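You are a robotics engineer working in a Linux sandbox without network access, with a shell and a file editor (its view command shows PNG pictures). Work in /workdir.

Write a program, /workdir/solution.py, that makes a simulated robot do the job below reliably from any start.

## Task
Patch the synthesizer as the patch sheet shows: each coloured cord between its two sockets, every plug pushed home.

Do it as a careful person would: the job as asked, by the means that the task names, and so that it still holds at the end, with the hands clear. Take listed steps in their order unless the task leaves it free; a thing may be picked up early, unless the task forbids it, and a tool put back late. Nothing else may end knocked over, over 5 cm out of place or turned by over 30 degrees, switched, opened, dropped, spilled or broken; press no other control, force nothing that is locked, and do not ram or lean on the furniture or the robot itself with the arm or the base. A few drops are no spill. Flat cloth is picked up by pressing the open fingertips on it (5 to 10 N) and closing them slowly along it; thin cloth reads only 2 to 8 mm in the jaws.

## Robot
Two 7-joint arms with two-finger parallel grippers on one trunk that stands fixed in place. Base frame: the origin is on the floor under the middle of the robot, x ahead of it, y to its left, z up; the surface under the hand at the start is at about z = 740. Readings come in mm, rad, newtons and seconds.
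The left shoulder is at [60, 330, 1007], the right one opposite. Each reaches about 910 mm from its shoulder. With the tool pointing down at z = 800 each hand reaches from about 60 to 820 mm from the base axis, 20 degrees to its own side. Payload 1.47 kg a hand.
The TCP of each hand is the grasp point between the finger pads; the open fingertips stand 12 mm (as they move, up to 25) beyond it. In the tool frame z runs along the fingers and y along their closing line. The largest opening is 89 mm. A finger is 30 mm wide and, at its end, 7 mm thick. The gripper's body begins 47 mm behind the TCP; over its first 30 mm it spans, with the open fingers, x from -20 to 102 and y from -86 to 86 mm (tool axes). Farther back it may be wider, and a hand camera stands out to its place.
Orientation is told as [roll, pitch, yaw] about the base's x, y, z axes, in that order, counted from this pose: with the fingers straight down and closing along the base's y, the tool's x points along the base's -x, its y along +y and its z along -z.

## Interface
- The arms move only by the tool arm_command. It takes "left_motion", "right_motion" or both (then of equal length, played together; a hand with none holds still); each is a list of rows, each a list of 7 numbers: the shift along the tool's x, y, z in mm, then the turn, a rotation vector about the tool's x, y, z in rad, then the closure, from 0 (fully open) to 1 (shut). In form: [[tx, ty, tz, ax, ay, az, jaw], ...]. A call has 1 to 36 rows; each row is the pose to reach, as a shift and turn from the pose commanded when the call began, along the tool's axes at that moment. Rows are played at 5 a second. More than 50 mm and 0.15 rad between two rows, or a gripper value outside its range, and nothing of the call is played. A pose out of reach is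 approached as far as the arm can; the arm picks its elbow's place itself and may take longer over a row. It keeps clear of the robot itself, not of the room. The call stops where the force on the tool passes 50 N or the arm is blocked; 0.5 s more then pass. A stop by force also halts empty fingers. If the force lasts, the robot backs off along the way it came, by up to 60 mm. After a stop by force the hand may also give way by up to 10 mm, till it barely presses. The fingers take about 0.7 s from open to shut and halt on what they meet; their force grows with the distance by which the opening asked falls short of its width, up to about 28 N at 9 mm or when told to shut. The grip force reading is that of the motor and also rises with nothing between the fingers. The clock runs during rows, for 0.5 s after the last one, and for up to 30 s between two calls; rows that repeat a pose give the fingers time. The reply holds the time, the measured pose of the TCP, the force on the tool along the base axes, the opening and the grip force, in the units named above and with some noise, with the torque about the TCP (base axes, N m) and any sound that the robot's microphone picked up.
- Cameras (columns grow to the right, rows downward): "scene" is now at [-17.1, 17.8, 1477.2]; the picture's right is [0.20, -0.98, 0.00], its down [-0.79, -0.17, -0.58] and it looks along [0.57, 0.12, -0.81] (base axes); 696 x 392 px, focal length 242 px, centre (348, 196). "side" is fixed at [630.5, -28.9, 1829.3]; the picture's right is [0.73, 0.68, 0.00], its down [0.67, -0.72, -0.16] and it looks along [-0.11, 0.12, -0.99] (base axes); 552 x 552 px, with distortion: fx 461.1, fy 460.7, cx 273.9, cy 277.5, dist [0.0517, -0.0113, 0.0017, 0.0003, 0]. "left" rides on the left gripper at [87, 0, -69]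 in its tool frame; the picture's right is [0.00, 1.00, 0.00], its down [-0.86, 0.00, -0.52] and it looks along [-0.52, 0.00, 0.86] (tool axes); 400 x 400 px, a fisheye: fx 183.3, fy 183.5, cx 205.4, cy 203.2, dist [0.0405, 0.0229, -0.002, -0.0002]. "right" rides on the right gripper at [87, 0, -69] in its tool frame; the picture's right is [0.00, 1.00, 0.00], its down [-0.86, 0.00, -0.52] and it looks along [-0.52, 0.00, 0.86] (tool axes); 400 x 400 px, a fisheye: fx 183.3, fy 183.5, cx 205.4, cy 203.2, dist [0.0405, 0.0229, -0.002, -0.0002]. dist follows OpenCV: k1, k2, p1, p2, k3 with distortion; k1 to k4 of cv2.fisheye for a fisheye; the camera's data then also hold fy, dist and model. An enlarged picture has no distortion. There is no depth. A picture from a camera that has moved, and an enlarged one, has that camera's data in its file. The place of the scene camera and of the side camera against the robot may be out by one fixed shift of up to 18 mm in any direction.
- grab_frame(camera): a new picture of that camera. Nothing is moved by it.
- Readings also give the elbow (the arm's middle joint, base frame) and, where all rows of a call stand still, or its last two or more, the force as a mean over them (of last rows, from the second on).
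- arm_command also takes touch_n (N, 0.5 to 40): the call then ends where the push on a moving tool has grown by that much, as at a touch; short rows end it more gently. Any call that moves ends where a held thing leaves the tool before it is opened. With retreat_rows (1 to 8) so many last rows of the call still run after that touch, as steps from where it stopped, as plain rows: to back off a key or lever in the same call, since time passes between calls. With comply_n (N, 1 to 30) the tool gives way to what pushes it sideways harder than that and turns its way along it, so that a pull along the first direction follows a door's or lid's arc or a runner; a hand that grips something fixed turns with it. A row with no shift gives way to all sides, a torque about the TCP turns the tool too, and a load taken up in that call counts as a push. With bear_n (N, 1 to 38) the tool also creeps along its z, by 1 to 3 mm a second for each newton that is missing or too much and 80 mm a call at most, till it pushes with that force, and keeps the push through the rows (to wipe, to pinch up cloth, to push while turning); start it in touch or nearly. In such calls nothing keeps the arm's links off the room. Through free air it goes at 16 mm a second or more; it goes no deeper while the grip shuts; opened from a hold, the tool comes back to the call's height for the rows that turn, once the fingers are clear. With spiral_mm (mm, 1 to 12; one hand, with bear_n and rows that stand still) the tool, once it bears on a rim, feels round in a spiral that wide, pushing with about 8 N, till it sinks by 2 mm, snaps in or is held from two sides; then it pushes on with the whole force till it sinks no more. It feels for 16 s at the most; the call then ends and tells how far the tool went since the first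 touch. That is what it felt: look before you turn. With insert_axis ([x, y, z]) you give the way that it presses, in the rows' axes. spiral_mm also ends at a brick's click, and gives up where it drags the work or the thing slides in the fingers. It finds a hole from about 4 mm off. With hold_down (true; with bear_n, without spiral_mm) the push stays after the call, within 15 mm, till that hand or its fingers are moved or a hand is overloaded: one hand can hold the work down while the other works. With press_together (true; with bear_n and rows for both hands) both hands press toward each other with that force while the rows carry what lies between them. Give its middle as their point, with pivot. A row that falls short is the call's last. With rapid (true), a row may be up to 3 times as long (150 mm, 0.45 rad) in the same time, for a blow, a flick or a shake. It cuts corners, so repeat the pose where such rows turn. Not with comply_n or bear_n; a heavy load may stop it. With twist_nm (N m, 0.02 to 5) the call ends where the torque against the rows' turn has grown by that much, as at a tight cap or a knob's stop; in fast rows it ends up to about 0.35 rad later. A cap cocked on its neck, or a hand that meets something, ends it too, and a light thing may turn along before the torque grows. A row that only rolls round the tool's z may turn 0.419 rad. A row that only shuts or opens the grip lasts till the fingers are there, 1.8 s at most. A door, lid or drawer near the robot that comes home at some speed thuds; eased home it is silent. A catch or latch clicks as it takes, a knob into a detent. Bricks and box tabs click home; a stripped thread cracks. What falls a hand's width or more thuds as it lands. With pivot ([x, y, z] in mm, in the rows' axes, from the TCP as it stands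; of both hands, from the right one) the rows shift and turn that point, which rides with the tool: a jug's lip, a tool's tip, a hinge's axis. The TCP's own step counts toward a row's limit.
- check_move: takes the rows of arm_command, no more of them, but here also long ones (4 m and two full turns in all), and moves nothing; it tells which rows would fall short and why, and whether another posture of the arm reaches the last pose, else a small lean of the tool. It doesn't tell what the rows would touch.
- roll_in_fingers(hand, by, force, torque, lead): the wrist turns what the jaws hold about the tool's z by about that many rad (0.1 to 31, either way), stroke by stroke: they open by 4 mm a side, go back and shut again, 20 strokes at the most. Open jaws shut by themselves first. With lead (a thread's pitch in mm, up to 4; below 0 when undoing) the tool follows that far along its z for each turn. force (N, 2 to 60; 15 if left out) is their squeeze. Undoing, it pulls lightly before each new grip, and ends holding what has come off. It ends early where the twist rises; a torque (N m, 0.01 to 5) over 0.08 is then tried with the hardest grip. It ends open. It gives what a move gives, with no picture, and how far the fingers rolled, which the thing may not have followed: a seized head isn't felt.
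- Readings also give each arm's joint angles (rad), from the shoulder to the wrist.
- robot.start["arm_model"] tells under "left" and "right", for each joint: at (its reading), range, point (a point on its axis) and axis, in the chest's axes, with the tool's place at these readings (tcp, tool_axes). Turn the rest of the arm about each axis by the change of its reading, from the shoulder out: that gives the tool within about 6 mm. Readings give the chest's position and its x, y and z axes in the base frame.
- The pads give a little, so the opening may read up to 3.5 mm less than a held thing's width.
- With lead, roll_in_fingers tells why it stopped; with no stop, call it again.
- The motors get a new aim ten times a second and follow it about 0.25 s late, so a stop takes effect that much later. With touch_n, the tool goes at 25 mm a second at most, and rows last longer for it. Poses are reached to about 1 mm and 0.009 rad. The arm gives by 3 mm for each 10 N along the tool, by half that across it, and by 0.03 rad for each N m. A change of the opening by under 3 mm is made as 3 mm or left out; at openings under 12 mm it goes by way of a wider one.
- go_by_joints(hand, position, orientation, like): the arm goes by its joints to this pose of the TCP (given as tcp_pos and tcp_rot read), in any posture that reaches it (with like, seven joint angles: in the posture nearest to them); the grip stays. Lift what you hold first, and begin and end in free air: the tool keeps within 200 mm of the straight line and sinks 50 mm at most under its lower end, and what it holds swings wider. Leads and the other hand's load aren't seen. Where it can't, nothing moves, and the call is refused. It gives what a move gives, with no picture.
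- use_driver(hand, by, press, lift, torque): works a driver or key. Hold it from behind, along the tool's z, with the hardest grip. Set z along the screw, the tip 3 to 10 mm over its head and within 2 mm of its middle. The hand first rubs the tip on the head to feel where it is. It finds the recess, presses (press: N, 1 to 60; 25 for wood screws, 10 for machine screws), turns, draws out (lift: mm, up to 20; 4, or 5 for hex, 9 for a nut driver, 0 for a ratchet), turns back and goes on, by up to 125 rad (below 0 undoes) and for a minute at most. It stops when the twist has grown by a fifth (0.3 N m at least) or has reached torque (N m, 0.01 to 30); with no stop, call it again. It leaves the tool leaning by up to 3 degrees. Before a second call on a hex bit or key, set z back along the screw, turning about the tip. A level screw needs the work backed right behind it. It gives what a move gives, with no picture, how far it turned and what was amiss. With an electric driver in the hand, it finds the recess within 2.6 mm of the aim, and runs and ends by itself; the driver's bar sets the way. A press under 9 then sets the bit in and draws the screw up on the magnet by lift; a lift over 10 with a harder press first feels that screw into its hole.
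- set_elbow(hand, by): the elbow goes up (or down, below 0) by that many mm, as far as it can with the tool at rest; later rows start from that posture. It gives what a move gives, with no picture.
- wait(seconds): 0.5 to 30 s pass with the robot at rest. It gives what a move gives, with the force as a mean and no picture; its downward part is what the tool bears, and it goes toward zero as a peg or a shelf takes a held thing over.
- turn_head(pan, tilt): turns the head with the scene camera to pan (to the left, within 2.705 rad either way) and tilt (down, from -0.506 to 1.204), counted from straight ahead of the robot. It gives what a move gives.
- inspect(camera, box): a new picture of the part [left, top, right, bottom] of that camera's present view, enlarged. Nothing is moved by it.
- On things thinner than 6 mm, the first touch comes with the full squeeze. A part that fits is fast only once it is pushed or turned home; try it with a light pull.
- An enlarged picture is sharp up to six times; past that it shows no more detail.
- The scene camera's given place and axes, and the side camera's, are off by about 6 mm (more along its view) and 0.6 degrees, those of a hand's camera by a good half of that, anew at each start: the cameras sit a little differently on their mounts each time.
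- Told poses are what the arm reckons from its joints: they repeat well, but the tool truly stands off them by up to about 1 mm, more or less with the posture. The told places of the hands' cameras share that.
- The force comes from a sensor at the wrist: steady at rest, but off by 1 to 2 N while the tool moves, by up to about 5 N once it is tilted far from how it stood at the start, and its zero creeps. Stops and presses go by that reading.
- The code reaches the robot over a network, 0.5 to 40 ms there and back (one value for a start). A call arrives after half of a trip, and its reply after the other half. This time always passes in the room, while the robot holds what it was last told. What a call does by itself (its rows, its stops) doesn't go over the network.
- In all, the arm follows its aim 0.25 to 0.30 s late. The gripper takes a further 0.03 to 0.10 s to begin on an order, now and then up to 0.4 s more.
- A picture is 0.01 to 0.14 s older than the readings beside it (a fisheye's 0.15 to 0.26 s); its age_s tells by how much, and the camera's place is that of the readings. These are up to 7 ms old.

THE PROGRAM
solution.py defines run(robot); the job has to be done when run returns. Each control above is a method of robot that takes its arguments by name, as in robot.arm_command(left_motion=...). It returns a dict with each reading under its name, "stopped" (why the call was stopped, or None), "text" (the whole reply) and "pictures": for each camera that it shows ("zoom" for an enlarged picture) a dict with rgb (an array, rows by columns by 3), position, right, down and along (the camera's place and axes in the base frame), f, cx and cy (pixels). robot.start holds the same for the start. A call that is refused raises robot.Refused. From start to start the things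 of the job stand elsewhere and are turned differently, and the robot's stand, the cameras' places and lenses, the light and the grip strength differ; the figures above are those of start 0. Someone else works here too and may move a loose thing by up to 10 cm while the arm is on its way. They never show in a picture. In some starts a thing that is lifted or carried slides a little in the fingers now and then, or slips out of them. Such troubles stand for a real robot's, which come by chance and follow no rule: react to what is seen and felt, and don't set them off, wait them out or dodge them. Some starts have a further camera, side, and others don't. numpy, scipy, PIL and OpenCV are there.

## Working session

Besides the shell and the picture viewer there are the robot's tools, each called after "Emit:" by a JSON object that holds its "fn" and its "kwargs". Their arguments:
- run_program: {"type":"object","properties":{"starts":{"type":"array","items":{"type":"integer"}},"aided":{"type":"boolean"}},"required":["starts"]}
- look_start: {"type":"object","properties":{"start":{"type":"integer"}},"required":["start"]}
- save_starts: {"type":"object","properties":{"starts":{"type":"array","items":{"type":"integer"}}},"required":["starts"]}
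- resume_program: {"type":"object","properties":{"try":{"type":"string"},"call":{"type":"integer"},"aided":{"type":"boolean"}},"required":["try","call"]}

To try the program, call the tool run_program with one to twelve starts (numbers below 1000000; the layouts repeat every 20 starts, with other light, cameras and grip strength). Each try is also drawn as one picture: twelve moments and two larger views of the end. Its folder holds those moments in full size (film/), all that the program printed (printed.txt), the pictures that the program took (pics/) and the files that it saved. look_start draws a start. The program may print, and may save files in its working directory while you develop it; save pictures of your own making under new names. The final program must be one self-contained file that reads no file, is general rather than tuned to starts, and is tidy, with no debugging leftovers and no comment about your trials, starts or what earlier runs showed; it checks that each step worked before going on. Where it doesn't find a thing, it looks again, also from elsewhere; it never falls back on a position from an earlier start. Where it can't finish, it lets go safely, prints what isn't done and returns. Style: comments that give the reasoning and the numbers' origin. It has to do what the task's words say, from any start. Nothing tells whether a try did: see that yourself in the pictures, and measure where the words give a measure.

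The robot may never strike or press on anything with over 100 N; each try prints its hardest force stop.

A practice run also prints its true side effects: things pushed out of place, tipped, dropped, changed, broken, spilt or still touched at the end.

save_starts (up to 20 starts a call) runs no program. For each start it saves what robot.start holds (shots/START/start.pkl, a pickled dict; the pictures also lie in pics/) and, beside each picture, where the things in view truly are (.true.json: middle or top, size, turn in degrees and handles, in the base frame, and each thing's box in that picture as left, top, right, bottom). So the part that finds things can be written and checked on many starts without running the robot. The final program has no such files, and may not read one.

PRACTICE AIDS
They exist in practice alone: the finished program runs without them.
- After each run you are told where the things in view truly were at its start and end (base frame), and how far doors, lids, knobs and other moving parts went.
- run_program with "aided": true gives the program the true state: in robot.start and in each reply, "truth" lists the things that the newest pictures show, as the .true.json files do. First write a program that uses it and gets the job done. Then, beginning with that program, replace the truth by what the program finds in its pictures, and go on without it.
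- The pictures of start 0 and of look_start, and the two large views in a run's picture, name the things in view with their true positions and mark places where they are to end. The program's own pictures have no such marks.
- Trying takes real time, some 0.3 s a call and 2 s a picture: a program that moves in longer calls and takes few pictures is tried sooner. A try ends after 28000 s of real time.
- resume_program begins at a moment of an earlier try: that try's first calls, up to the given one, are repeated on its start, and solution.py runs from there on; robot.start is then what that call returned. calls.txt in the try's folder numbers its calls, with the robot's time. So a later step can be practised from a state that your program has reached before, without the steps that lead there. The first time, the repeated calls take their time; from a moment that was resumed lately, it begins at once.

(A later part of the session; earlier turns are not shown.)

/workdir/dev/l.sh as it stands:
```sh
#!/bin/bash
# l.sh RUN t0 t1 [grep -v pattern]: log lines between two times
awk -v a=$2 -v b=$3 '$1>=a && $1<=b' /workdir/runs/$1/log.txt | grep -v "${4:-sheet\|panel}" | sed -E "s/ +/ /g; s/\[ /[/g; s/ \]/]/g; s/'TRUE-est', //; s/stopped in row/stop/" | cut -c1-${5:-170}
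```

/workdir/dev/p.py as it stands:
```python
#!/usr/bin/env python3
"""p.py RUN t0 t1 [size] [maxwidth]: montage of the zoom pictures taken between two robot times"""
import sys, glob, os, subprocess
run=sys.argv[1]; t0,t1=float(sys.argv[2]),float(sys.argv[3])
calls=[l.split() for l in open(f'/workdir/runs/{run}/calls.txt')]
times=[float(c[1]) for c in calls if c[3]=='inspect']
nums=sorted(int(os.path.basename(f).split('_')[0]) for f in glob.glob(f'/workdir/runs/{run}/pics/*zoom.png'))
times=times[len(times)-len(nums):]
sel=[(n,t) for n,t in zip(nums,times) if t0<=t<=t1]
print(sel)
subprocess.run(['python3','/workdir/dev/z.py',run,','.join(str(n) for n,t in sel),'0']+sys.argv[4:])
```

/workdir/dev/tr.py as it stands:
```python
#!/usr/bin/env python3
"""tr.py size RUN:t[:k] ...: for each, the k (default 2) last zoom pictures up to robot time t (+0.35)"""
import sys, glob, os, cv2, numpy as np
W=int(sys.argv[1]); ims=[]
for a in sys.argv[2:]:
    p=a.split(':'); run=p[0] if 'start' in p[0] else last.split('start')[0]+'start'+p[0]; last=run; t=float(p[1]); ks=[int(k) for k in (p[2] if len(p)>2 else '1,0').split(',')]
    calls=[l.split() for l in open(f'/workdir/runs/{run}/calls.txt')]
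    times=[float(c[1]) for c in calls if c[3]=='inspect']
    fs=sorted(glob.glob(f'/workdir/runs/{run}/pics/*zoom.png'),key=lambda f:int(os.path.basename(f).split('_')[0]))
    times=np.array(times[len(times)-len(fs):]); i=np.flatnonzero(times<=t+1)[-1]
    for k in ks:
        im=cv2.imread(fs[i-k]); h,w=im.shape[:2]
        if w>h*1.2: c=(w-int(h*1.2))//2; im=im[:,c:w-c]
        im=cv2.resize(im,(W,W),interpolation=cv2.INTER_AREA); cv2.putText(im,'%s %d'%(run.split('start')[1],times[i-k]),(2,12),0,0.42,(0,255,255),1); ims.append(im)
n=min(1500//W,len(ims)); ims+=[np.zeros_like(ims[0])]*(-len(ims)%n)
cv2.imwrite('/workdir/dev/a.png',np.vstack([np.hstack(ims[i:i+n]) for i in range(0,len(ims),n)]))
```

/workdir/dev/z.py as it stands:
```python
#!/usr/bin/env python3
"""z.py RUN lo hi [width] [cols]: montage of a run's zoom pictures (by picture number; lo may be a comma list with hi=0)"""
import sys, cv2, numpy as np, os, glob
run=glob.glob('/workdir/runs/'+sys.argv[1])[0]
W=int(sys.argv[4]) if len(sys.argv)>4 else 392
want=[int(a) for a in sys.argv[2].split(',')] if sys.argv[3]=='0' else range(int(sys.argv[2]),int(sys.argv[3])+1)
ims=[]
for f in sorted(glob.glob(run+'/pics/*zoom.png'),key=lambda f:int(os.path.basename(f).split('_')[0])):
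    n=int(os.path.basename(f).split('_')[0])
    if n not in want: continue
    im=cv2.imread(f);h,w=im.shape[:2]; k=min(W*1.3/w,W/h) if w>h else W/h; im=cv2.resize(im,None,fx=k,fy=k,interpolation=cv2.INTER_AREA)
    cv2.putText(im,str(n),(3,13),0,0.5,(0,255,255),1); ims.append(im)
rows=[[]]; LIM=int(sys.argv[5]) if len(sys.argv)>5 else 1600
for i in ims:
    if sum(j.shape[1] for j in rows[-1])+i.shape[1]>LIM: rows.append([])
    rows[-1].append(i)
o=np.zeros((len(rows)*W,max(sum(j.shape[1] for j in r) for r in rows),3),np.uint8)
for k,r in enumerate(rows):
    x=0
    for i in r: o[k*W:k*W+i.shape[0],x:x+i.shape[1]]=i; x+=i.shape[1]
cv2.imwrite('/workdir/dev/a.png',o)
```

View /workdir/dev/a.png

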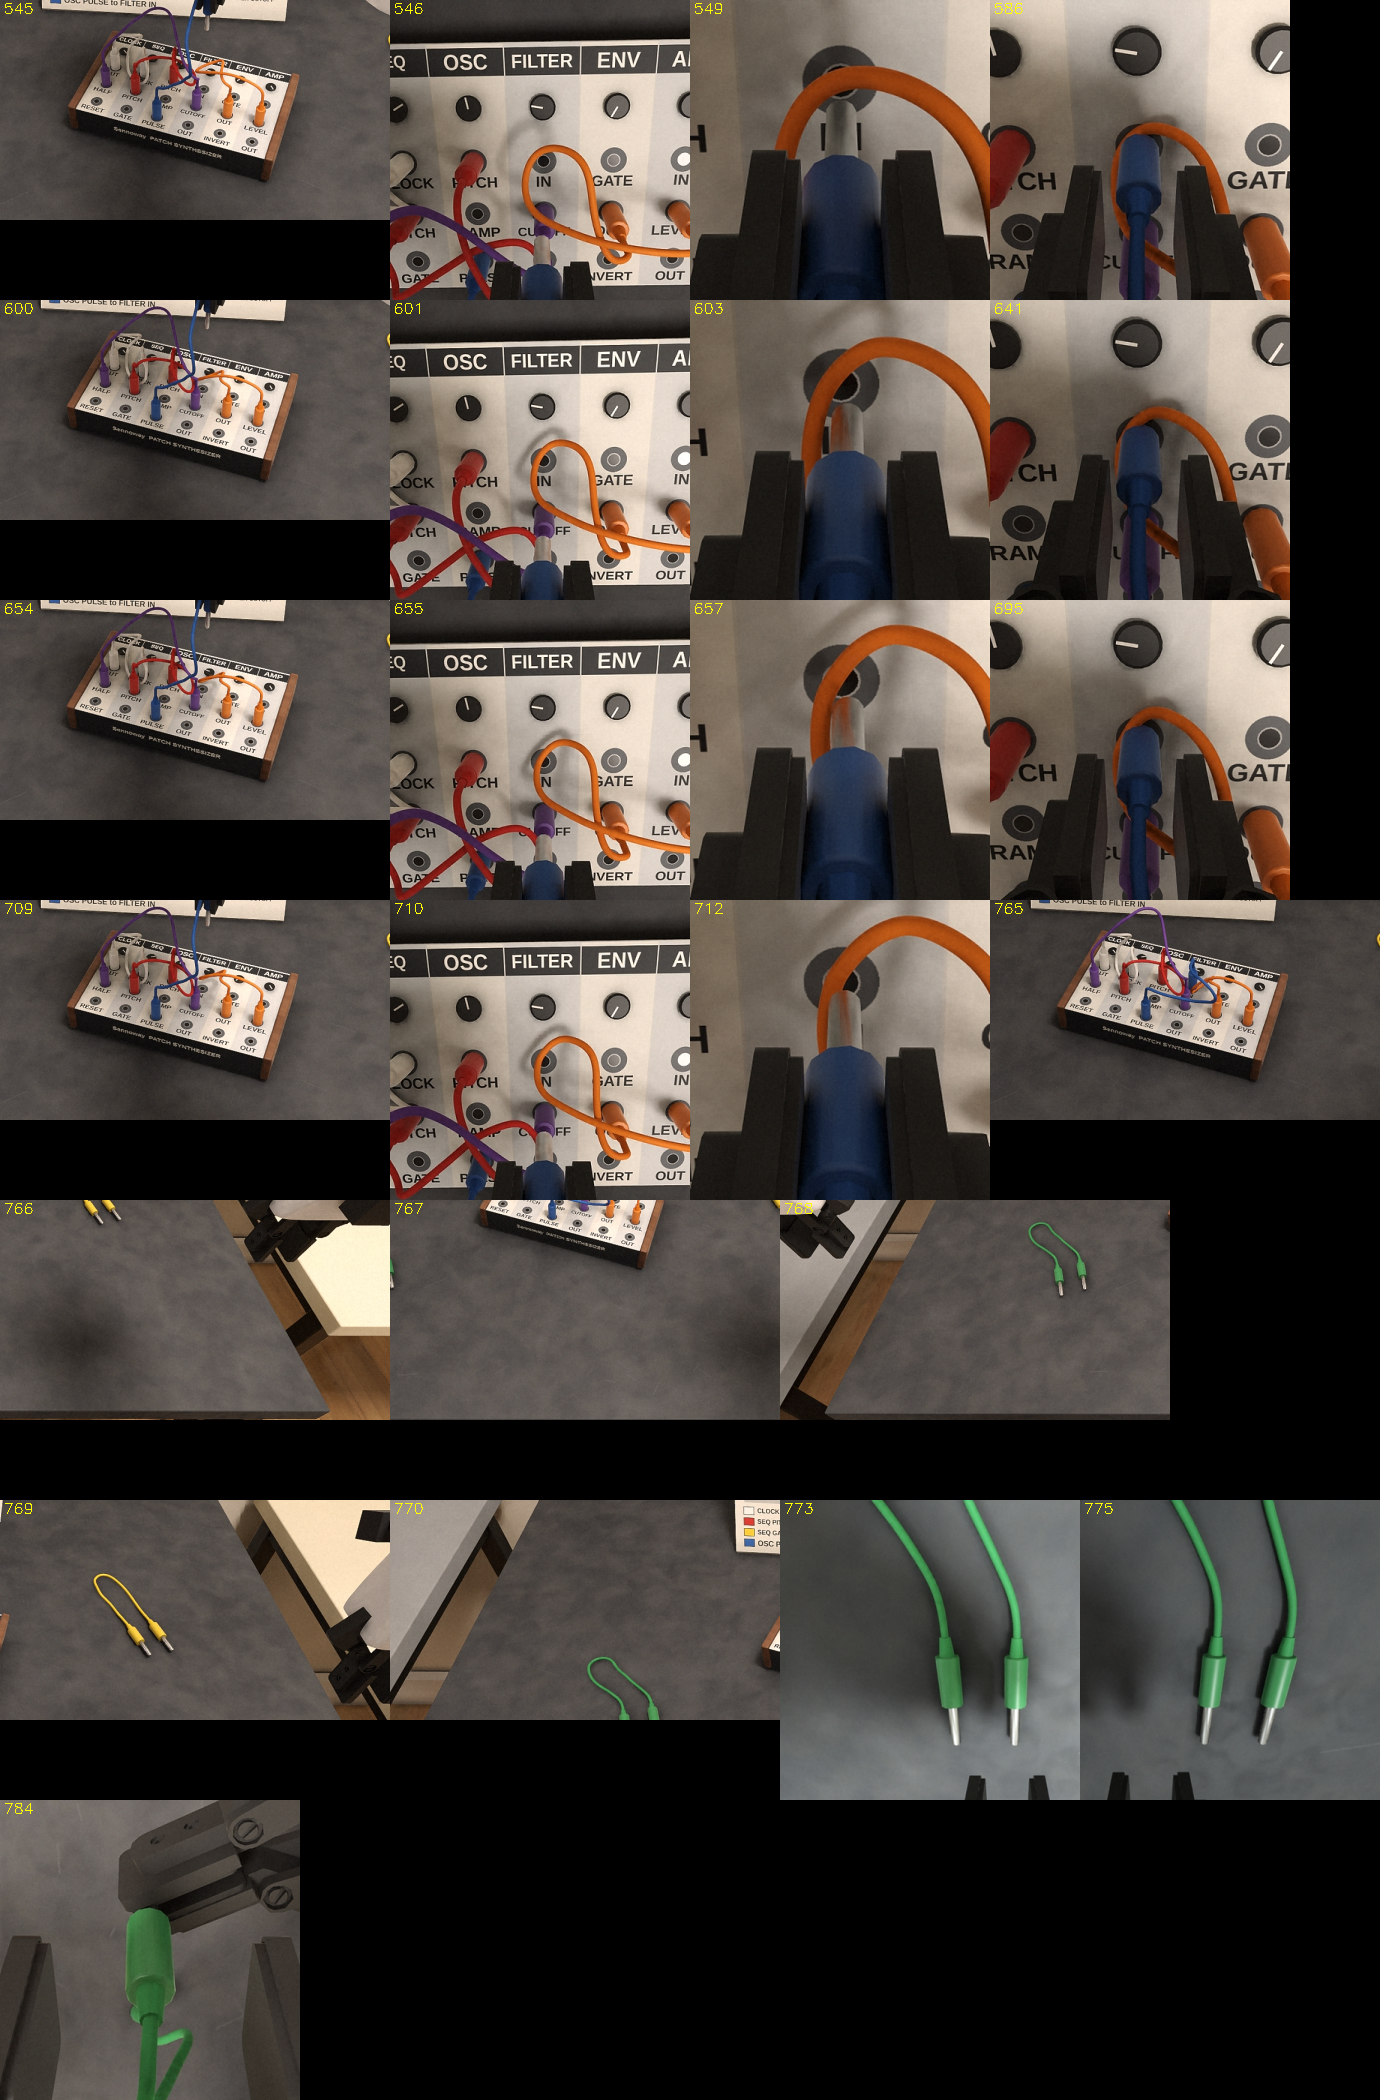

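```bash
cd /workdir; for s in 26 36 31 35 38; do echo == $s; grep -n "AGAIN\|TROUBLE\|shove\| in \|feel" runs/030_start$s/log.txt | cut -d: -f2- | sed -E "s/ +/ /g" | cut -c1-70 | awk '{printf "%s | ", $0} END {print ""}' | sed -E 's/\[[^]]*\]//g; s/None//g; s/ +/ /g' | cut -c1-3000; done
```

```text
== 26
 50.2 down stopped in row 7 | 118.3 feel 0 0 9.29 | 131.2 in 28.59 | 158.0 down stopped in row 7 | 206.1 feel 0 0 stopped in row 10 6.47 | 228.1 shove 7.7 18.85 | 239.9 in 29.63 | 268.5 down stopped in row 7 | 352.2 feel 0 0 stopped in row 9 2.76 | 378.8 shove 7.7 20.02 | 394.2 in 30.46 | 421.7 down stopped in row 7 | 463.4 feel 0 0 9.54 | 477.5 in 29.44 | 503.7 down stopped in row 7 | 561.3 feel 0 0 stopped in row 6 0.55 | 577.7 in 28.94 | 600.5 down stopped in row 7 | 647.2 feel 0 0 stopped in row 10 8.5 | 660.2 in 28.05 | 686.9 down stopped in row 7 | 759.8 feel 0 0 8.33 | 773.9 in 28.53 | 798.8 down stopped in row 7 | 838.7 feel 0 0 stopped in row 8 3.56 | 856.2 in 28.5 | 881.7 down stopped in row 7 | 955.5 feel 0 0 stopped in row 8 3.78 | 971.9 in 30.87 | 997.7 down stopped in row 7 | 1048.5 feel 0 0 8.55 | 1062.6 in 28.55 | 1087.5 down stopped in row 7 | 1173.0 feel 0 0 9.16 | 1186.0 in 29.05 | 1209.4 down stopped in row 7 | 1248.1 down stopped in row 7 | 1289.0 down stopped in row 7 | 1405.2 down stopped in row 7 | 1487.7 feel 0 0 9.79 | 1503.2 in 29.85 | 1530.1 down stopped in row 7 | 1584.3 feel 0 0 stopped in row 10 9.38 | 1602.1 in 30.06 | 1633.0 down stopped in row 7 | 1719.2 feel 0 0 stopped in row 10 8.58 | 1733.3 in 30.91 | 1837.8 down stopped in row 7 | 1904.7 feel 0 0 stopped in row 2 -6.22 | 1922.2 in 28.68 | 1949.3 down stopped in row 7 | 2077.3 down stopped in row 7 | 2155.2 feel 0 0 10.72 | 2175.5 shove 0.0 31.58 | 2194.5 AGAIN | 2205.3 feel 0 0 10.73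 | 2230.5 shove 0.0 32.32 | 2249.5 AGAIN | 2260.7 feel 0 0 10.21 | 2287.1 shove 0.0 32.7 | 2306.0 AGAIN | 2320.5 feel 0 0 10.34 | 2335.8 shove 0.0 31.94 | 2354.8 AGAIN | 2369.3 feel 0 0 10.04 | 2395.8 shove 0.0 32.62 | 2415.0 AGAIN | 2429.4 feel 0 0 9.23 | 2455.9 shove 0.0 32.52 | 2474.9 AGAIN | 2493.2 TROUBLE the green plug did not go home | 2549.4 down stopped in row 7 | 2626.2 feel 0 0 stopped in row 7 0.34 | 2638.1 feel -3.5 0 stopped in row 5 0.74 | 2650.3 feel 3.5 0 stopped in row 5 0.54 | 2662.2 feel 0 3 stopped in row 4 0.44 | 2674.4 feel 0 -3 stopped in row 5 0.54 | 2687.2 feel -7 0 9.24 | 2703.4 feel 7 0 stopped in row 4 2.44 | 2729.1 AGAIN | 2739.6 feel 0 0 stopped in row 9 3.04 | 2751.5 feel -3.5 0 stopped in row 5 3.34 | 2763.6 feel 3.5 0 stopped in row 5 3.44 | 2775.5 feel 0 3 stopped in row 5 3.24 | 2787.6 feel 0 -3 stopped in row 5 3.54 | 2799.7 feel -7 0 stopped in row 5 3.54 | 2812.3 feel 7 0 stopped in row 5 3.34 | 2821.5 AGAIN | 2832.5 feel 0 0 stopped in row 9 3.44 | 2844.5 feel -3.5 0 stopped in row 5 3.65 | 2856.7 feel 3.5 0 stopped in row 5 3.65 | 2868.5 feel 0 3 stopped in row 5 3.65 | 2880.6 feel 0 -3 stopped in row 5 3.65 | 2892.8 feel -7 0 stopped in row 5 3.64 | 2905.4 feel 7 0 stopped in row 5 4.04 | 2925.6 shove 7.7 17.74 | 2937.3 in 31.13 | 3039.5 down stopped in row 7 | 3124.6 feel 0 0 9.13 | 3137.5 in 29.32 | 3165.5 down stopped in row 7 | 3179.3 TROUBLE the right hand holds 0.0 mm, not the green plug's 6.4 | 3196.0 down stopped in row 7 | 3239.4
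== 36
 50.8 down stopped in row 7 | 136.3 feel 0 0 9.91 | 149.2 in 29.0 | 183.4 down stopped in row 7 | 227.4 feel 0 0 stopped in row 9 3.59 | 243.8 in 32.28 | 275.5 down stopped in row 7 | 340.0 feel 0 0 9.96 | 354.2 in 29.95 | 381.8 down stopped in row 7 | 431.6 feel 0 0 stopped in row 8 4.56 | 449.2 in 28.34 | 474.9 down stopped in row 7 | 549.4 feel 0 0 stopped in row 8 0.77 | 574.0 shove 7.7 19.76 | 586.0 in 30.23 | 656.4 feel 0 0 9.31 | 672.9 in 30.2 | 697.2 down stopped in row 7 | 762.5 feel 0 0 9.43 | 783.4 shove 7.7 19.83 | 797.8 in 29.92 | 821.0 down stopped in row 7 | 863.6 feel 0 0 9.52 | 882.6 in 30.11 | 917.6 down stopped in row 7 | 991.6 feel 0 0 stopped in row 8 3.99 | 1021.9 shove 3.5 14.39 | 1051.3 AGAIN | 1061.1 feel 0 0 stopped in row 4 -5.61 | 1074.2 feel -3.5 0 stopped in row 10 5.59 | 1097.6 shove 2.9 16.29 | 1126.9 AGAIN | 1136.8 feel 0 0 stopped in row 4 -6.21 | 1149.9 feel -3.5 0 stopped in row 10 4.99 | 1177.3 shove 3.5 10.68 | 1204.6 TROUBLE the right hand holds 7.7 mm, not the blue plug's 14.0 | 1229.1 down stopped in row 7 | 1309.7 feel 0 0 9.46 | 1326.2 in 29.85 | 1350.7 down stopped in row 7 | 1390.7 feel 0 0 stopped in row 9 3.68 | 1407.3 in 32.89 | 1434.5 down stopped in row 7 | 1487.2 feel 0 0 stopped in row 3 -15.16 | 1505.0 feel -3.5 0 stopped in row 4 -15.65 | 1517.0 feel 3.5 0 stopped in row 4 -17.26 | 1530.0 feel 0 3 stopped in row 4 -16.25 | 1541.8 feel 0 -3 stopped in row 4 -18.26 | 1555.3 feel -7 0 stopped in row 6 -12.95 | 1575.2 TROUBLE the right hand did not get where it was sent (it fell s | 1602.5 down stopped in row 7 | 1689.9 feel 0 0 9.65 | 1702.9 in 29.53 | 1784.4 feel 0 0 stopped in row 10 9.2 | 1799.7 in 28.7 | 1843.9 TROUBLE no plug was seen within reach | 1868.1 TROUBLE the blue plug is no longer where it lay | 1911.8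 TROUBLE no plug was seen within reach | 
== 31
 53.5 down stopped in row 7 | 127.8 feel 0 0 9.46 | 142.7 in 31.85 | 170.6 down stopped in row 7 | 210.9 feel 0 0 stopped in row 8 1.97 | 227.2 in 29.25 | 257.7 down stopped in row 7 | 329.5 feel 0 0 stopped in row 9 7.36 | 349.2 in 30.75 | 374.0 down stopped in row 7 | 414.9 feel 0 0 8.65 | 432.1 in 29.75 | 465.4 down stopped in row 7 | 534.3 feel 0 0 stopped in row 8 4.74 | 551.7 in 29.31 | 577.9 down stopped in row 7 | 615.7 feel 0 0 9.38 | 632.0 in 30.85 | 661.4 down stopped in row 7 | 728.8 feel 0 0 stopped in row 9 6.06 | 745.9 in 28.09 | 789.9 down stopped in row 7 | 829.2 feel 0 0 stopped in row 9 4.12 | 849.0 in 30.91 | 873.8 down stopped in row 7 | 931.9 feel 0 0 9.13 | 945.9 in 28.93 | 971.9 down stopped in row 7 | 1018.7 feel 0 0 stopped in row 8 2.61 | 1035.0 in 29.47 | 1060.8 down stopped in row 7 | 1136.3 feel 0 0 9.19 | 1150.3 in 29.48 | 1175.7 down stopped in row 7 | 1215.5 feel 0 0 9.6 | 1229.3 in 31.09 | 1253.7 down stopped in row 7 | 1329.4 feel 0 0 stopped in row 9 4.03 | 1346.6 in 32.72 | 1374.8 down stopped in row 7 | 1418.2 feel 0 0 stopped in row 8 3.82 | 1443.6 shove 7.6 20.0 | 1481.2 AGAIN | 1491.8 feel 0 0 stopped in row 10 5.12 | 1518.2 shove 7.6 20.52 | 1553.3 AGAIN | 1564.3 feel 0 0 10.42 | 1595.2 shove 7.6 21.02 | 1629.1 AGAIN | 1640.3 feel 0 0 8.93 | 1663.2 shove 7.6 20.62 | 1699.4 AGAIN | 1710.1 feel 0 0 stopped in row 8 3.42 | 1736.5 shove 7.6 20.91 | 1772.9 AGAIN | 1783.9 feel 0 0 stopped in row 10 5.23 | 1795.8 feel -3.5 0 stopped in row 4 5.1 | 1807.7 feel 3.5 0 9.52 | 1836.3 shove 7.6 21.22 | 1872.6 AGAIN | 1883.6 TROUBLE the yellow plug did not go home | 1920.5 down stopped in row 7 | 1959.5 feel 0 0 9.96 | 1990.8 shove 7.6 26.73 | 2005.1 in 30.08 | 
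== 35
 46.4 down stopped in row 7 | 115.7 feel 0 0 stopped in row 9 4.15 | 133.0 in 32.55 | 158.9 down stopped in row 7 | 202.1 feel 0 0 10.17 | 225.4 shove 6.8 14.57 | 238.6 in 24.84 | 265.4 down stopped in row 7 | 332.4 feel 0 0 10.23 | 346.5 in 31.8 | 376.8 down stopped in row 7 | 426.2 feel 0 0 stopped in row 9 4.75 | 442.6 in 33.14 | 468.5 down stopped in row 7 | 471.7 down stopped in row 7 | 540.8 feel 0 0 stopped in row 8 2.95 | 558.4 in 31.73 | 581.5 down stopped in row 7 | 631.3 feel 0 0 stopped in row 8 3.55 | 647.8 in 31.63 | 672.1 down stopped in row 7 | 737.1 feel 0 0 stopped in row 7 -0.58 | 749.7 feel -3.5 0 stopped in row 8 7.02 | 766.2 in 29.52 | 789.6 down stopped in row 7 | 845.5 feel 0 0 stopped in row 9 4.46 | 861.0 in 31.45 | 888.4 down stopped in row 7 | 952.7 feel 0 0 9.61 | 978.6 shove 7.5 20.12 | 990.5 in 30.13 | 1014.6 down stopped in row 7 | 1065.7 feel 0 0 10.06 | 1079.9 in 31.85 | 1103.7 down stopped in row 7 | 1188.9 feel 0 0 9.58 | 1203.0 in 30.37 | 1226.0 down stopped in row 7 | 1264.0 feel 0 0 10.23 | 1279.4 in 32.43 | 1312.8 down stopped in row 7 | 1388.2 feel 0 0 stopped in row 10 10.23 | 1412.5 shove 7.5 25.58 | 1441.3 AGAIN | 1452.1 feel 0 0 stopped in row 10 7.71 | 1465.1 in 28.19 | 1488.7 down stopped in row 7 | 1541.1 feel 0 0 9.99 | 1554.1 in 30.68 | 
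== 38
 50.3 down stopped in row 7 | 53.2 down stopped in row 7 | 56.0 down stopped in row 7 | 56.0 TROUBLE the fingers met something beside the white plug | 90.7 down stopped in row 7 | 93.5 down stopped in row 7 | 96.6 down stopped in row 7 | 96.6 TROUBLE the fingers met something beside the white plug | 127.2 down stopped in row 7 | 184.5 feel 0 0 10.32 | 198.2 in 31.39 | 223.9 down stopped in row 7 | 262.5 feel 0 0 10.54 | 276.4 in 31.76 | 315.0 down stopped in row 7 | 378.5 feel 0 0 9.57 | 392.2 in 29.73 | 416.4 down stopped in row 7 | 460.0 feel 0 0 9.4 | 477.2 in 31.97 | 511.4 down stopped in row 7 | 582.4 feel 0 0 stopped in row 7 1.43 | 592.7 feel -3.5 0 stopped in row 4 4.84 | 607.5 in 31.56 | 631.4 down stopped in row 7 | 670.0 feel 0 0 9.24 | 692.9 shove 7.5 20.02 | 706.7 in 30.11 | 731.6 down stopped in row 7 | 801.8 feel 0 0 stopped in row 8 2.16 | 825.1 shove 7.2 16.05 | 837.9 in 27.34 | 862.1 down stopped in row 7 | 902.2 feel 0 0 9.95 | 915.9 in 30.94 | 943.1 down stopped in row 7 | 1007.2 feel 0 0 9.3 | 1020.9 in 30.69 | 1044.2 down stopped in row 7 | 1093.5 feel 0 0 10.4 | 1108.5 in 31.11 | 1135.2 down stopped in row 7 | 1213.2 feel 0 0 stopped in row 9 3.88 | 1241.0 shove 7.5 27.17 | 1253.8 in 30.36 | 1280.6 down stopped in row 7 | 1317.0 feel 0 0 9.43 | 1332.0 in 29.71 | 1358.7 down stopped in row 7 | 1422.1 feel 0 0 9.72 | 1443.4 shove 7.5 20.12 | 1455.0 in 30.1 | 1478.1 down stopped in row 7 | 1530.5 feel 0 0 stopped in row 10 9.86 | 1544.1 in 31.73 | 
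```

```bash
cd /workdir; dev/l.sh 030_start26 2040 2200 'xxx' 150 | grep -v "note.*\[\]$" | head -70; python3 dev/p.py 030_start26 2100 2260 300 1500
```

```text
2056.4 ---- call 905
2056.4 track 0.46 1.99
2056.4 scan g(307,-201,-180|0.79) g(306,-98,-7|0.71)
2056.4 PLAN green (0, 5) left c80.0 f1
2066.8 examine [304.99 -198.99 746.7] [-1. 0.01 -0.07] 0.9 moved [-2.19 1.72 -0.3] None
2066.8 plan (0, 5) c17.3 [-0.1 0. -1.] [320. -75. 1020.] 150.0 0.45 0.15 40.0 30.0 tw 0.0
2077.3 down stop 7 [-0.34 -0.02 -0.47] [1.6 0.4 0.8]
2078.3 pinch 6.5 [1.5 0.3 0.2]
2099.0 offered 6.5 [1.5 0.1 -0.7] [1.48 -0.39 -0.82 2.54 1.29 0.8 -1.54]
2103.6 offer seen [0.14 0.28 -1.54] [0.01 0.02 1.] 0.79 None
2111.2 grip 13.9 [0.2 -2.5 -0.2] [1.6 2.6 -0.9]
2148.8 hover 13.6 [-0.1 0.3 -0.1] [0.08 0.4 0.04 1.79 0.09 0.83 -0.64]
2148.8 track 0.44 0.0
2151.2 ring None
2152.6 aligned [0. 0. 0.1] None
2155.2 feel 0 0 None 10.72 [0.1 -0.1 0.1]
2156.3 nudge 4.0 14.32 [-0.2 0.3 -0.6]
2157.5 nudge 4.0 17.92 [0.5 0. -0.4]
2158.7 nudge 4.0 19.8 [-1.4 -0.7 3.3]
2159.8 nudge 4.0 23.8 [-1.4 -0.8 3.]
2161.0 nudge 4.0 27.39 [-1.2 -1.2 3.2]
2162.1 nudge 4.0 31.99 [-1.5 -1.3 4.]
2163.3 nudge 4.0 35.29 [-1.2 -0.9 3.8]
2164.4 nudge 4.0 35.98 [-3.6 -1. 9.1]
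2165.6 nudge 4.0 37.67 [-1.6 -1.1 10.6]
2166.8 nudge 4.0 38.08 [-4.9 -0.2 16.6]
2168.1 nudge -7 37.99 [2.3 0.8 5.]
2175.5 shove 0.0 31.58 [-0.1 0. -0.2]
2176.7 nudge 4.0 35.58 [0.2 0.1 0.]
2177.8 nudge 4.0 39.88 [0.1 0.2 -0.1]
2182.9 nudge -4 34.88 [1.1 1.1 2.4]
2184.1 nudge -4 32.49 [0.1 0.1 -0.6]
2185.2 nudge -4 27.99 [0.2 0.1 -0.4]
2186.4 nudge -4 23.99 [0.2 0.1 -0.4]
2187.5 nudge -4 19.98 [0.1 -0.2 -0.6]
2188.7 nudge -4 15.99 [0. 0.1 -0.5]
2189.8 nudge -4 12.29 [0.1 -0.1 -0.5]
2191.0 nudge -4 8.59 [0.1 0.2 -0.2]
2192.2 nudge -4 4.39 [0.2 0. -0.3]
2193.3 nudge -4 0.59 [0. 0.1 -0.5]
2194.5 nudge -4 -3.72 [0.1 0. -0.9]
2194.5 AGAIN
2198.3 track 0.44 0.0
[(989, 2103.6), (1000, 2148.8), (1001, 2149.7), (1003, 2151.2), (1025, 2178.8), (1041, 2198.4), (1042, 2199.3), (1044, 2201.4), (1070, 2233.8), (1087, 2253.4), (1088, 2254.3), (1090, 2256.8)]
```

View /workdir/dev/a.png

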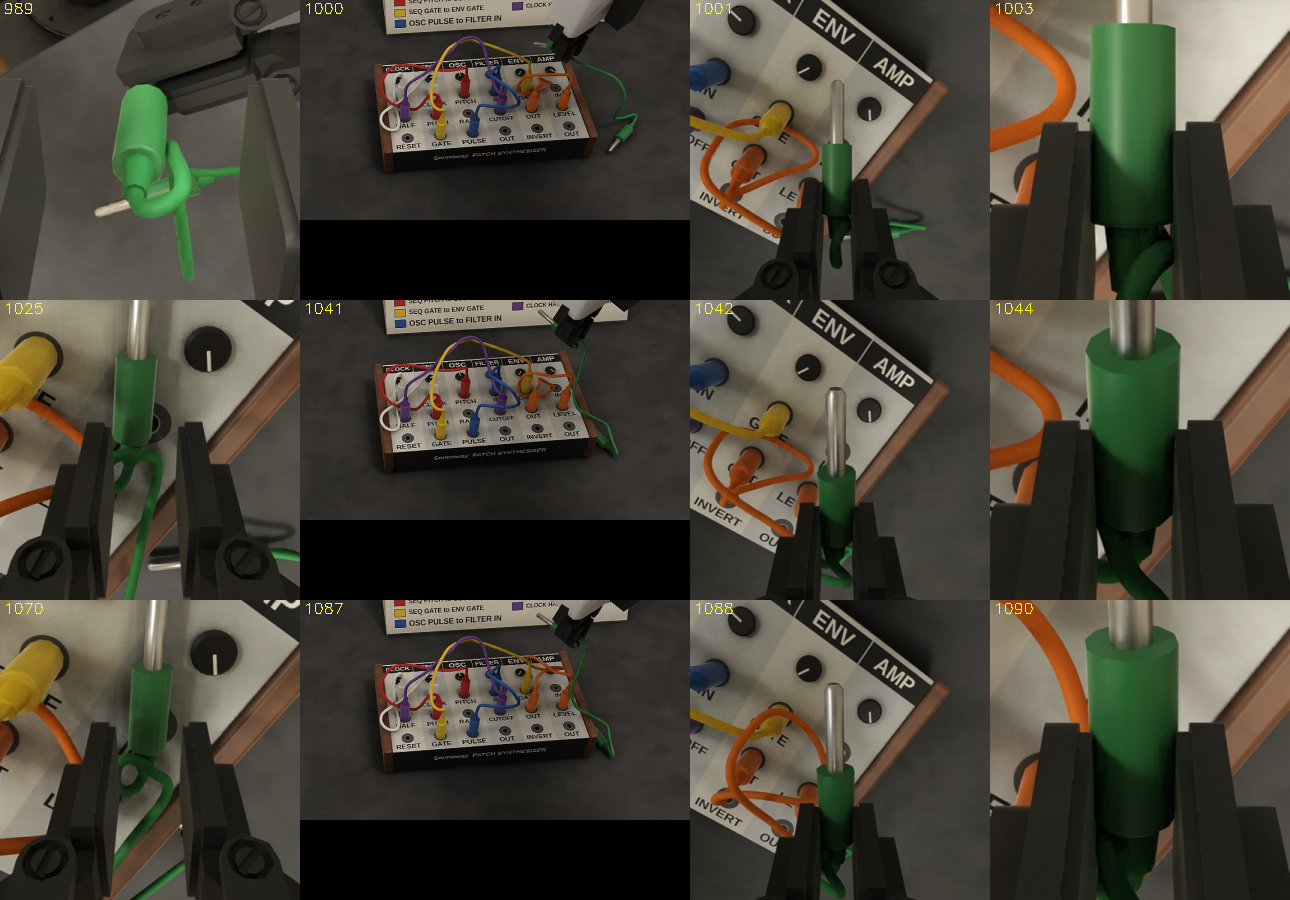

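```bash
cd /workdir; dev/l.sh 030_start26 1060 1410 'nudge\|note' 170 | head -50; python3 dev/tr.py 300 030_start26:1085:2,1,0 26:1120:0 26:1167:2 26:1207:5,4,3,1,0 26:1246:2,1,0 26:1313:1,0
```

```text
1062.6 in 28.55 [5.5 1.2 2.7] None
1073.1 ---- call 522
1073.1 track 0.5 2.19
1073.1 scan g(475,292,96|0.98) g(411,279,109|0.98) y(564,-542,148|0.86) y(542,-576,147|0.81)
1073.1 PLAN green (0, 5) left c65.6 f1
1082.1 examine [478.5 292.54 747.41] [-0.11 0.99 0.01] 0.99 moved [3.29 0.51 0.41] None
1082.1 plan (0, 5) c7.2 [-0.01 0.1 -1.] [320. 75. 1020.] 150.0 -0.45 0.0 80.0 30.0 tw 0.0
1087.5 down stop 7 [-0.33 -0.09 -0.27] [0.8 0.1 0.2]
1088.4 pinch 6.5 [0.7 0.2 -0.3]
1113.2 offered 6.5 [1. -0.3 -0.9] [0.23 0.48 -0.11 2.01 0.98 2.21 -2.09]
1117.4 offer seen [0.05 -0.1 -2.17] [-0. 0. 1.] 0.99 None
1120.7 grip 13.6 [0.1 -1.1 0.] [0.3 1. 0.]
1166.8 hover 13.6 [-0.5 -0.1 0.2] [0.26 0.51 -0.15 1.59 0.08 1.04 -1.3]
1166.8 track 0.47 0.0
1169.1 ring [-1.82 -0.07 -0.01]
1170.5 aligned [-0.3 0.2 -0.4] None
1173.0 feel 0 0 None 9.16 [-0.2 0.3 1.1]
1186.0 in 29.05 [4.3 1. 2.8] None
1196.5 ---- call 570
1196.5 track 0.48 1.99
1196.5 scan g(568,-423,-123|0.96)
1196.5 PLAN green None right c76.8 f1
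1204.1 examine [565.29 -423.06 747.04] [-0.54 -0.84 -0.02] 0.99 moved [-2.85 -0.55 0.04] None
1204.1 plan None c19.5 [0. 0. -1.]
1209.4 down stop 7 [-0.36 -0.58 0.1] [-0.1 0.2 0.3]
1210.4 pinch 6.5 [-0.1 0.2 0.]
1233.8 ---- call 586
1233.8 track 0.48 1.99
1233.8 scan g(618,-446,-99|0.93)
1233.8 PLAN green None right c85.8 f1
1242.2 examine [615.1 -446.97 746.8] [-0.16 -0.99 0.02] 0.99 moved [-2.71 -0.69 -0.2] None
1242.2 plan None c22.1 [0.02 0.1 -1.]
1248.1 down stop 7 [-0.01 -0.57 -0.17] [-0.1 -0.1 0.3]
1249.0 pinch 6.5 [-0.3 0. -0.1]
1273.0 ---- call 602
1273.0 track 0.48 1.99
1273.0 scan g(550,-422,-118|0.94)
1273.0 PLAN green (2, 3) right c83.5 f-1
1282.4 examine [547.53 -422.13 747.01] [-0.49 -0.87 -0.05] 0.92 moved [-2.31 0.13 0.01] None
1282.4 plan None c26.8 [0. 0. -1.]
1289.0 down stop 7 [0.35 0.47 0.1] [-0.4 -0.1 0.3]
1290.2 pinch 6.0 [-0.2 -0.1 -0.1]
1313.6 ---- call 618
1313.6 track 0.48 1.99
1313.6 UNPLUG green
1325.4 regrip 13.6 [-0.1 -0.8 1.6]
1388.5 ---- call 642
1388.5 track 0.5 2.19
1388.5 scan g(326,-91,-113|0.99) g(304,67,16|0.91) y(542,-575,146|0.87) y(564,-542,147|0.87)
1388.5 PLAN yellow (2, 1) right c79.7 f1
```

View /workdir/dev/a.png

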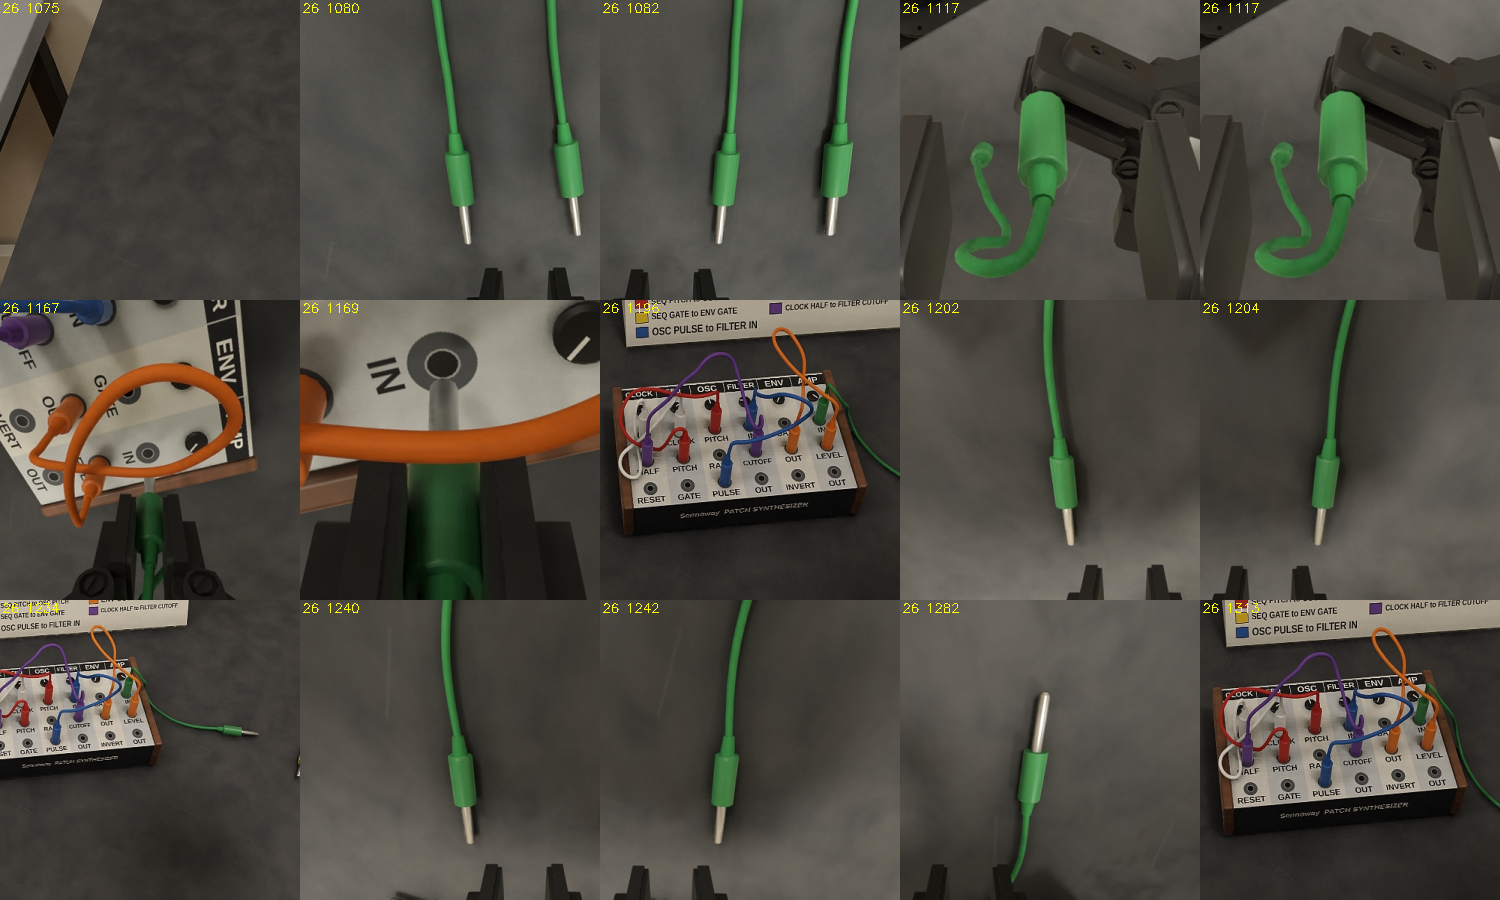

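```bash
cd /workdir; cat dev/dbg.py; cat dev/t21.py; grep -h " panel " runs/030_start{26,29}/log.txt | cut -c1-80; dev/l.sh 030_start29 830 1130 'nudge\|note\|down\|pinch\|track\|call' 150 | head -40
```

```text
# ---- development only: state snapshots so that a try can be resumed at any step
import pickle, os
class Counted:
    def __init__(self, robot, n):
        self.r, self.n, self.start, self.Refused = robot, n, robot.start, robot.Refused
    def __getattr__(self, name):
        def call(**k):
            self.n += 1
            return getattr(self.r, name)(**k)
        return call
def _keep(self):
    robot, self.body.robot = self.body.robot, None
    reading, self.body.reading = self.body.reading, None
    pickle.dump(self, open("state_%d.pkl" % robot.n, "wb"))
    self.body.robot, self.body.reading = robot, reading
    self.log("---- call", robot.n)
Patcher.keep = _keep
class _Unpickler(pickle.Unpickler):
    def find_class(self, module, name):
        return globals()[name] if name in ("Patcher", "Body", "Arm", "Pose", "Room", "Panel", "Sheet", "Planner", "Plug") else super().find_class(module, name)
class _Pickler(pickle.Pickler):
    pass
def restore(robot, path):
    p = _Unpickler(open(path, "rb")).load()
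    p.body.robot, p.body.reading = Counted(robot, int(path.split("_")[-1][:-4])), robot.start
    return p
import sys, types
_m = sys.modules.setdefault("patchsol", types.ModuleType("patchsol"))
for _c in (Patcher, Body, Arm, Pose, Room, Panel, Sheet, Planner, Plug):
    _c.__module__ = "patchsol"; setattr(_m, _c.__name__, _c)
RESUME = None
def run(robot):
    p = restore(robot, RESUME) if RESUME else Patcher(Counted(robot, 0))
    try:
        p.work()
    except Trouble as trouble:
        print("Giving up:", trouble)
    if p.room: p.body.look("scene", corners(p.room.panel.middle, 150, 200), 20)
    p.report()
"""t21.py LAYOUTS: plan the whole job offline from the first scan of an earlier run"""
import sys,glob,re,time,numpy as np; sys.path.insert(0,'/workdir/dev')
G={'__name__':'sol'}; exec(open('/workdir/dev/lib.py').read()+open('/workdir/dev/dbg.py').read(),G); globals().update({k:v for k,v in G.items() if not k.startswith('__')})
G['log']=lambda *a:None
def first(s):
    d=sorted(glob.glob(f'/workdir/runs/02[48]_start{s}'))[-1]; L=open(d+'/log.txt').read().split('\n')
    n=[int(l.split()[-1]) for l in L if '---- call' in l]
    p=G['_Unpickler'](open(f'{d}/state_{n[1]}.pkl','rb')).load(); p.room.plugged={}; p.failures.clear(); p.misses=[]
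    sc=next(l for l in L if ' scan' in l); full={c[0]:c for c in COLOURS}
    return p,[Plug(full[m[0]],[float(m[1]),float(m[2]),747],heading(np.radians(float(m[3]))),float(m[4])) for m in re.findall(r'(\w)\((-?\d+),(-?\d+),(-?\d+)\|([\d.]+)',sc)]
def rk(p,pl):
    a,b=p.patch[pl.colour]; return 25*max(a[0],b[0])+span(p.room.panel.socket(*a)-p.room.panel.socket(*b))/10
if __name__=='__main__':
  for s in map(int,sys.argv[1:]):
    p,plugs=first(s); R=p.room; out=[]; t=time.time()
    for _ in range(20):
        todo=[q for q in plugs if p.open_sockets(q.colour)]
        if not todo: break
        plan=p.choose(todo)
        if not plan: out.append('NONE'); break
        c=plan.plug.colour; out.append('%s%s%s:%.0f'%(c[0],'%d%d'%plan.socket if plan.socket else 'lay',plan.picker[0].upper(),plan.cost-rk(p,plan.plug)))
        R.litter[c]=np.empty((0,2))
        if not plan.socket:
            pl=plan.lay[-1]@pinched(plan.grasp,plan.plug,0.0); plugs=[q for q in plugs if q.colour!=c]+[Plug(c,pl.place*[1,1,0]+747*UP,heading(azimuth(pl.z)),1)]; p.failures[c]+=1; continue
        p.failures[c]=0; place=R.panel.socket(*plan.socket); way=azimuth(plan.vias[0].place-place); R.plugged[plan.socket]=c
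        q=Plug(c,place*[1,1,0]+(190 if plan.height<40 else 165)*heading(way)+747*UP,heading(way),1)
        plan=p.choose([q]); out[-1]+='(%.0f)'%np.degrees(wrap(way-np.pi))
        out.append('%s:%.0f |'%(plan.picker[0].upper() if plan.socket else 'LAY',plan.cost-rk(p,q)) if plan else 'NONE |')
        R.plugged[p.open_sockets(c)[0]]=c
    print(s,' '.join(out),'%.0fs'%(time.time()-t),flush=True)
  29.8 panel [ 602.25 -135.25  790.  ] 0.1 [18, 18, 18, 18, 18] {'scene': [4.539
  28.5 panel [648.   -75.92 790.  ] -0.12 [18, 18, 18, 18, 18] {'scene': [-0.14,
 830.1 offered 6.5 [-0.4 0.4 -0.6] [-0.06 0.6 0.24 1.89 1.18 1.38 -1.89]
 834.7 offer seen [0.38 0.78 -0.1] [0. 0.01 1.] 0.99 None
 837.9 grip 13.7 [-1. -0.7 0.7] [-0.3 0.6 -0.8]
 850.3 hover 13.7 [-0.2 -0.1 -0.1] [0.64 0.8 -0.2 1.07 0.24 1.15 -0.62]
 853.5 ring [0.33 1.7 0.04]
 854.9 aligned [0. -0.1 0.7] None
 857.4 feel 0 0 None 9.32 [-0.4 0. 0.4]
 871.7 in 29.96 [3. 2.1 5.7] None
 883.1 scan g(607,419,150|0.90) g(587,385,150|0.88) b(692,149,-178|0.87) y(708,-531,171|0.81) y(715,-492,173|0.80)
 883.1 PLAN green (0, 5) left c64.7 f1
 894.5 examine [611.58 418.66 746.52] [-0.87 0.5 0.03] 0.98 moved [4.24 -0.37 -0.48] None
 894.5 plan (0, 5) c7.6 [-0.09 0.05 -1.] [440. 75. 1020.] 120.0 0.45 0.15 80.0 30.0 tw 0.0
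 929.0 offered 6.5 [-0.3 0.4 -0.2] [-0.08 0.39 0.16 1.78 0.89 1.84 -1.78]
 933.0 offer seen [0.56 1.17 -0.01] [-0.01 -0.02 1.] 0.98 None
 936.2 grip 13.2 [-1.2 -0.2 0.4] [0.2 0.3 -0.7]
 977.2 hover 13.2 [-0.6 -0.2 0.] [0.24 0.56 -0.09 1.53 0.22 1.01 -1.34]
 979.6 ring [-0.4 -0.43 -0.06]
 981.0 aligned [-0.3 -0.3 -0.1] None
 983.0 feel 0 0 stop 7 1.19 [-0.2 -0.3 0.3]
1003.2 in 29.96 [4.4 0.5 3.5] None
1013.9 scan g(551,-371,-132|0.92)
1013.9 PLAN green None right c76.8 f1
1022.5 examine [547.56 -370.7 746.32] [-0.68 -0.74 -0.01] 0.99 moved [-3.36 0.44 -0.68] None
1022.5 plan None c19.5 [0. 0. -1.]
1050.7 scan g(537,-352,-144|0.88)
1050.7 PLAN green None right c85.7 f1
1059.0 examine [534.26 -351.83 746.31] [-0.81 -0.59 -0.] 0.99 moved [-3.2 0.24 -0.69] None
1059.0 plan None c23.4 [-0.08 -0.06 -1.]
1088.2 scan g(570,-374,-123|0.94)
1088.2 PLAN green None right c91.8 f1
1096.8 examine [566.71 -373.86 745.15] [-0.55 -0.84 -0.01] 0.99 moved [-3.1 0.16 -1.85] None
1096.8 plan None c28.7 [-0.05 -0.08 -1.]
1125.3 UNPLUG green
```

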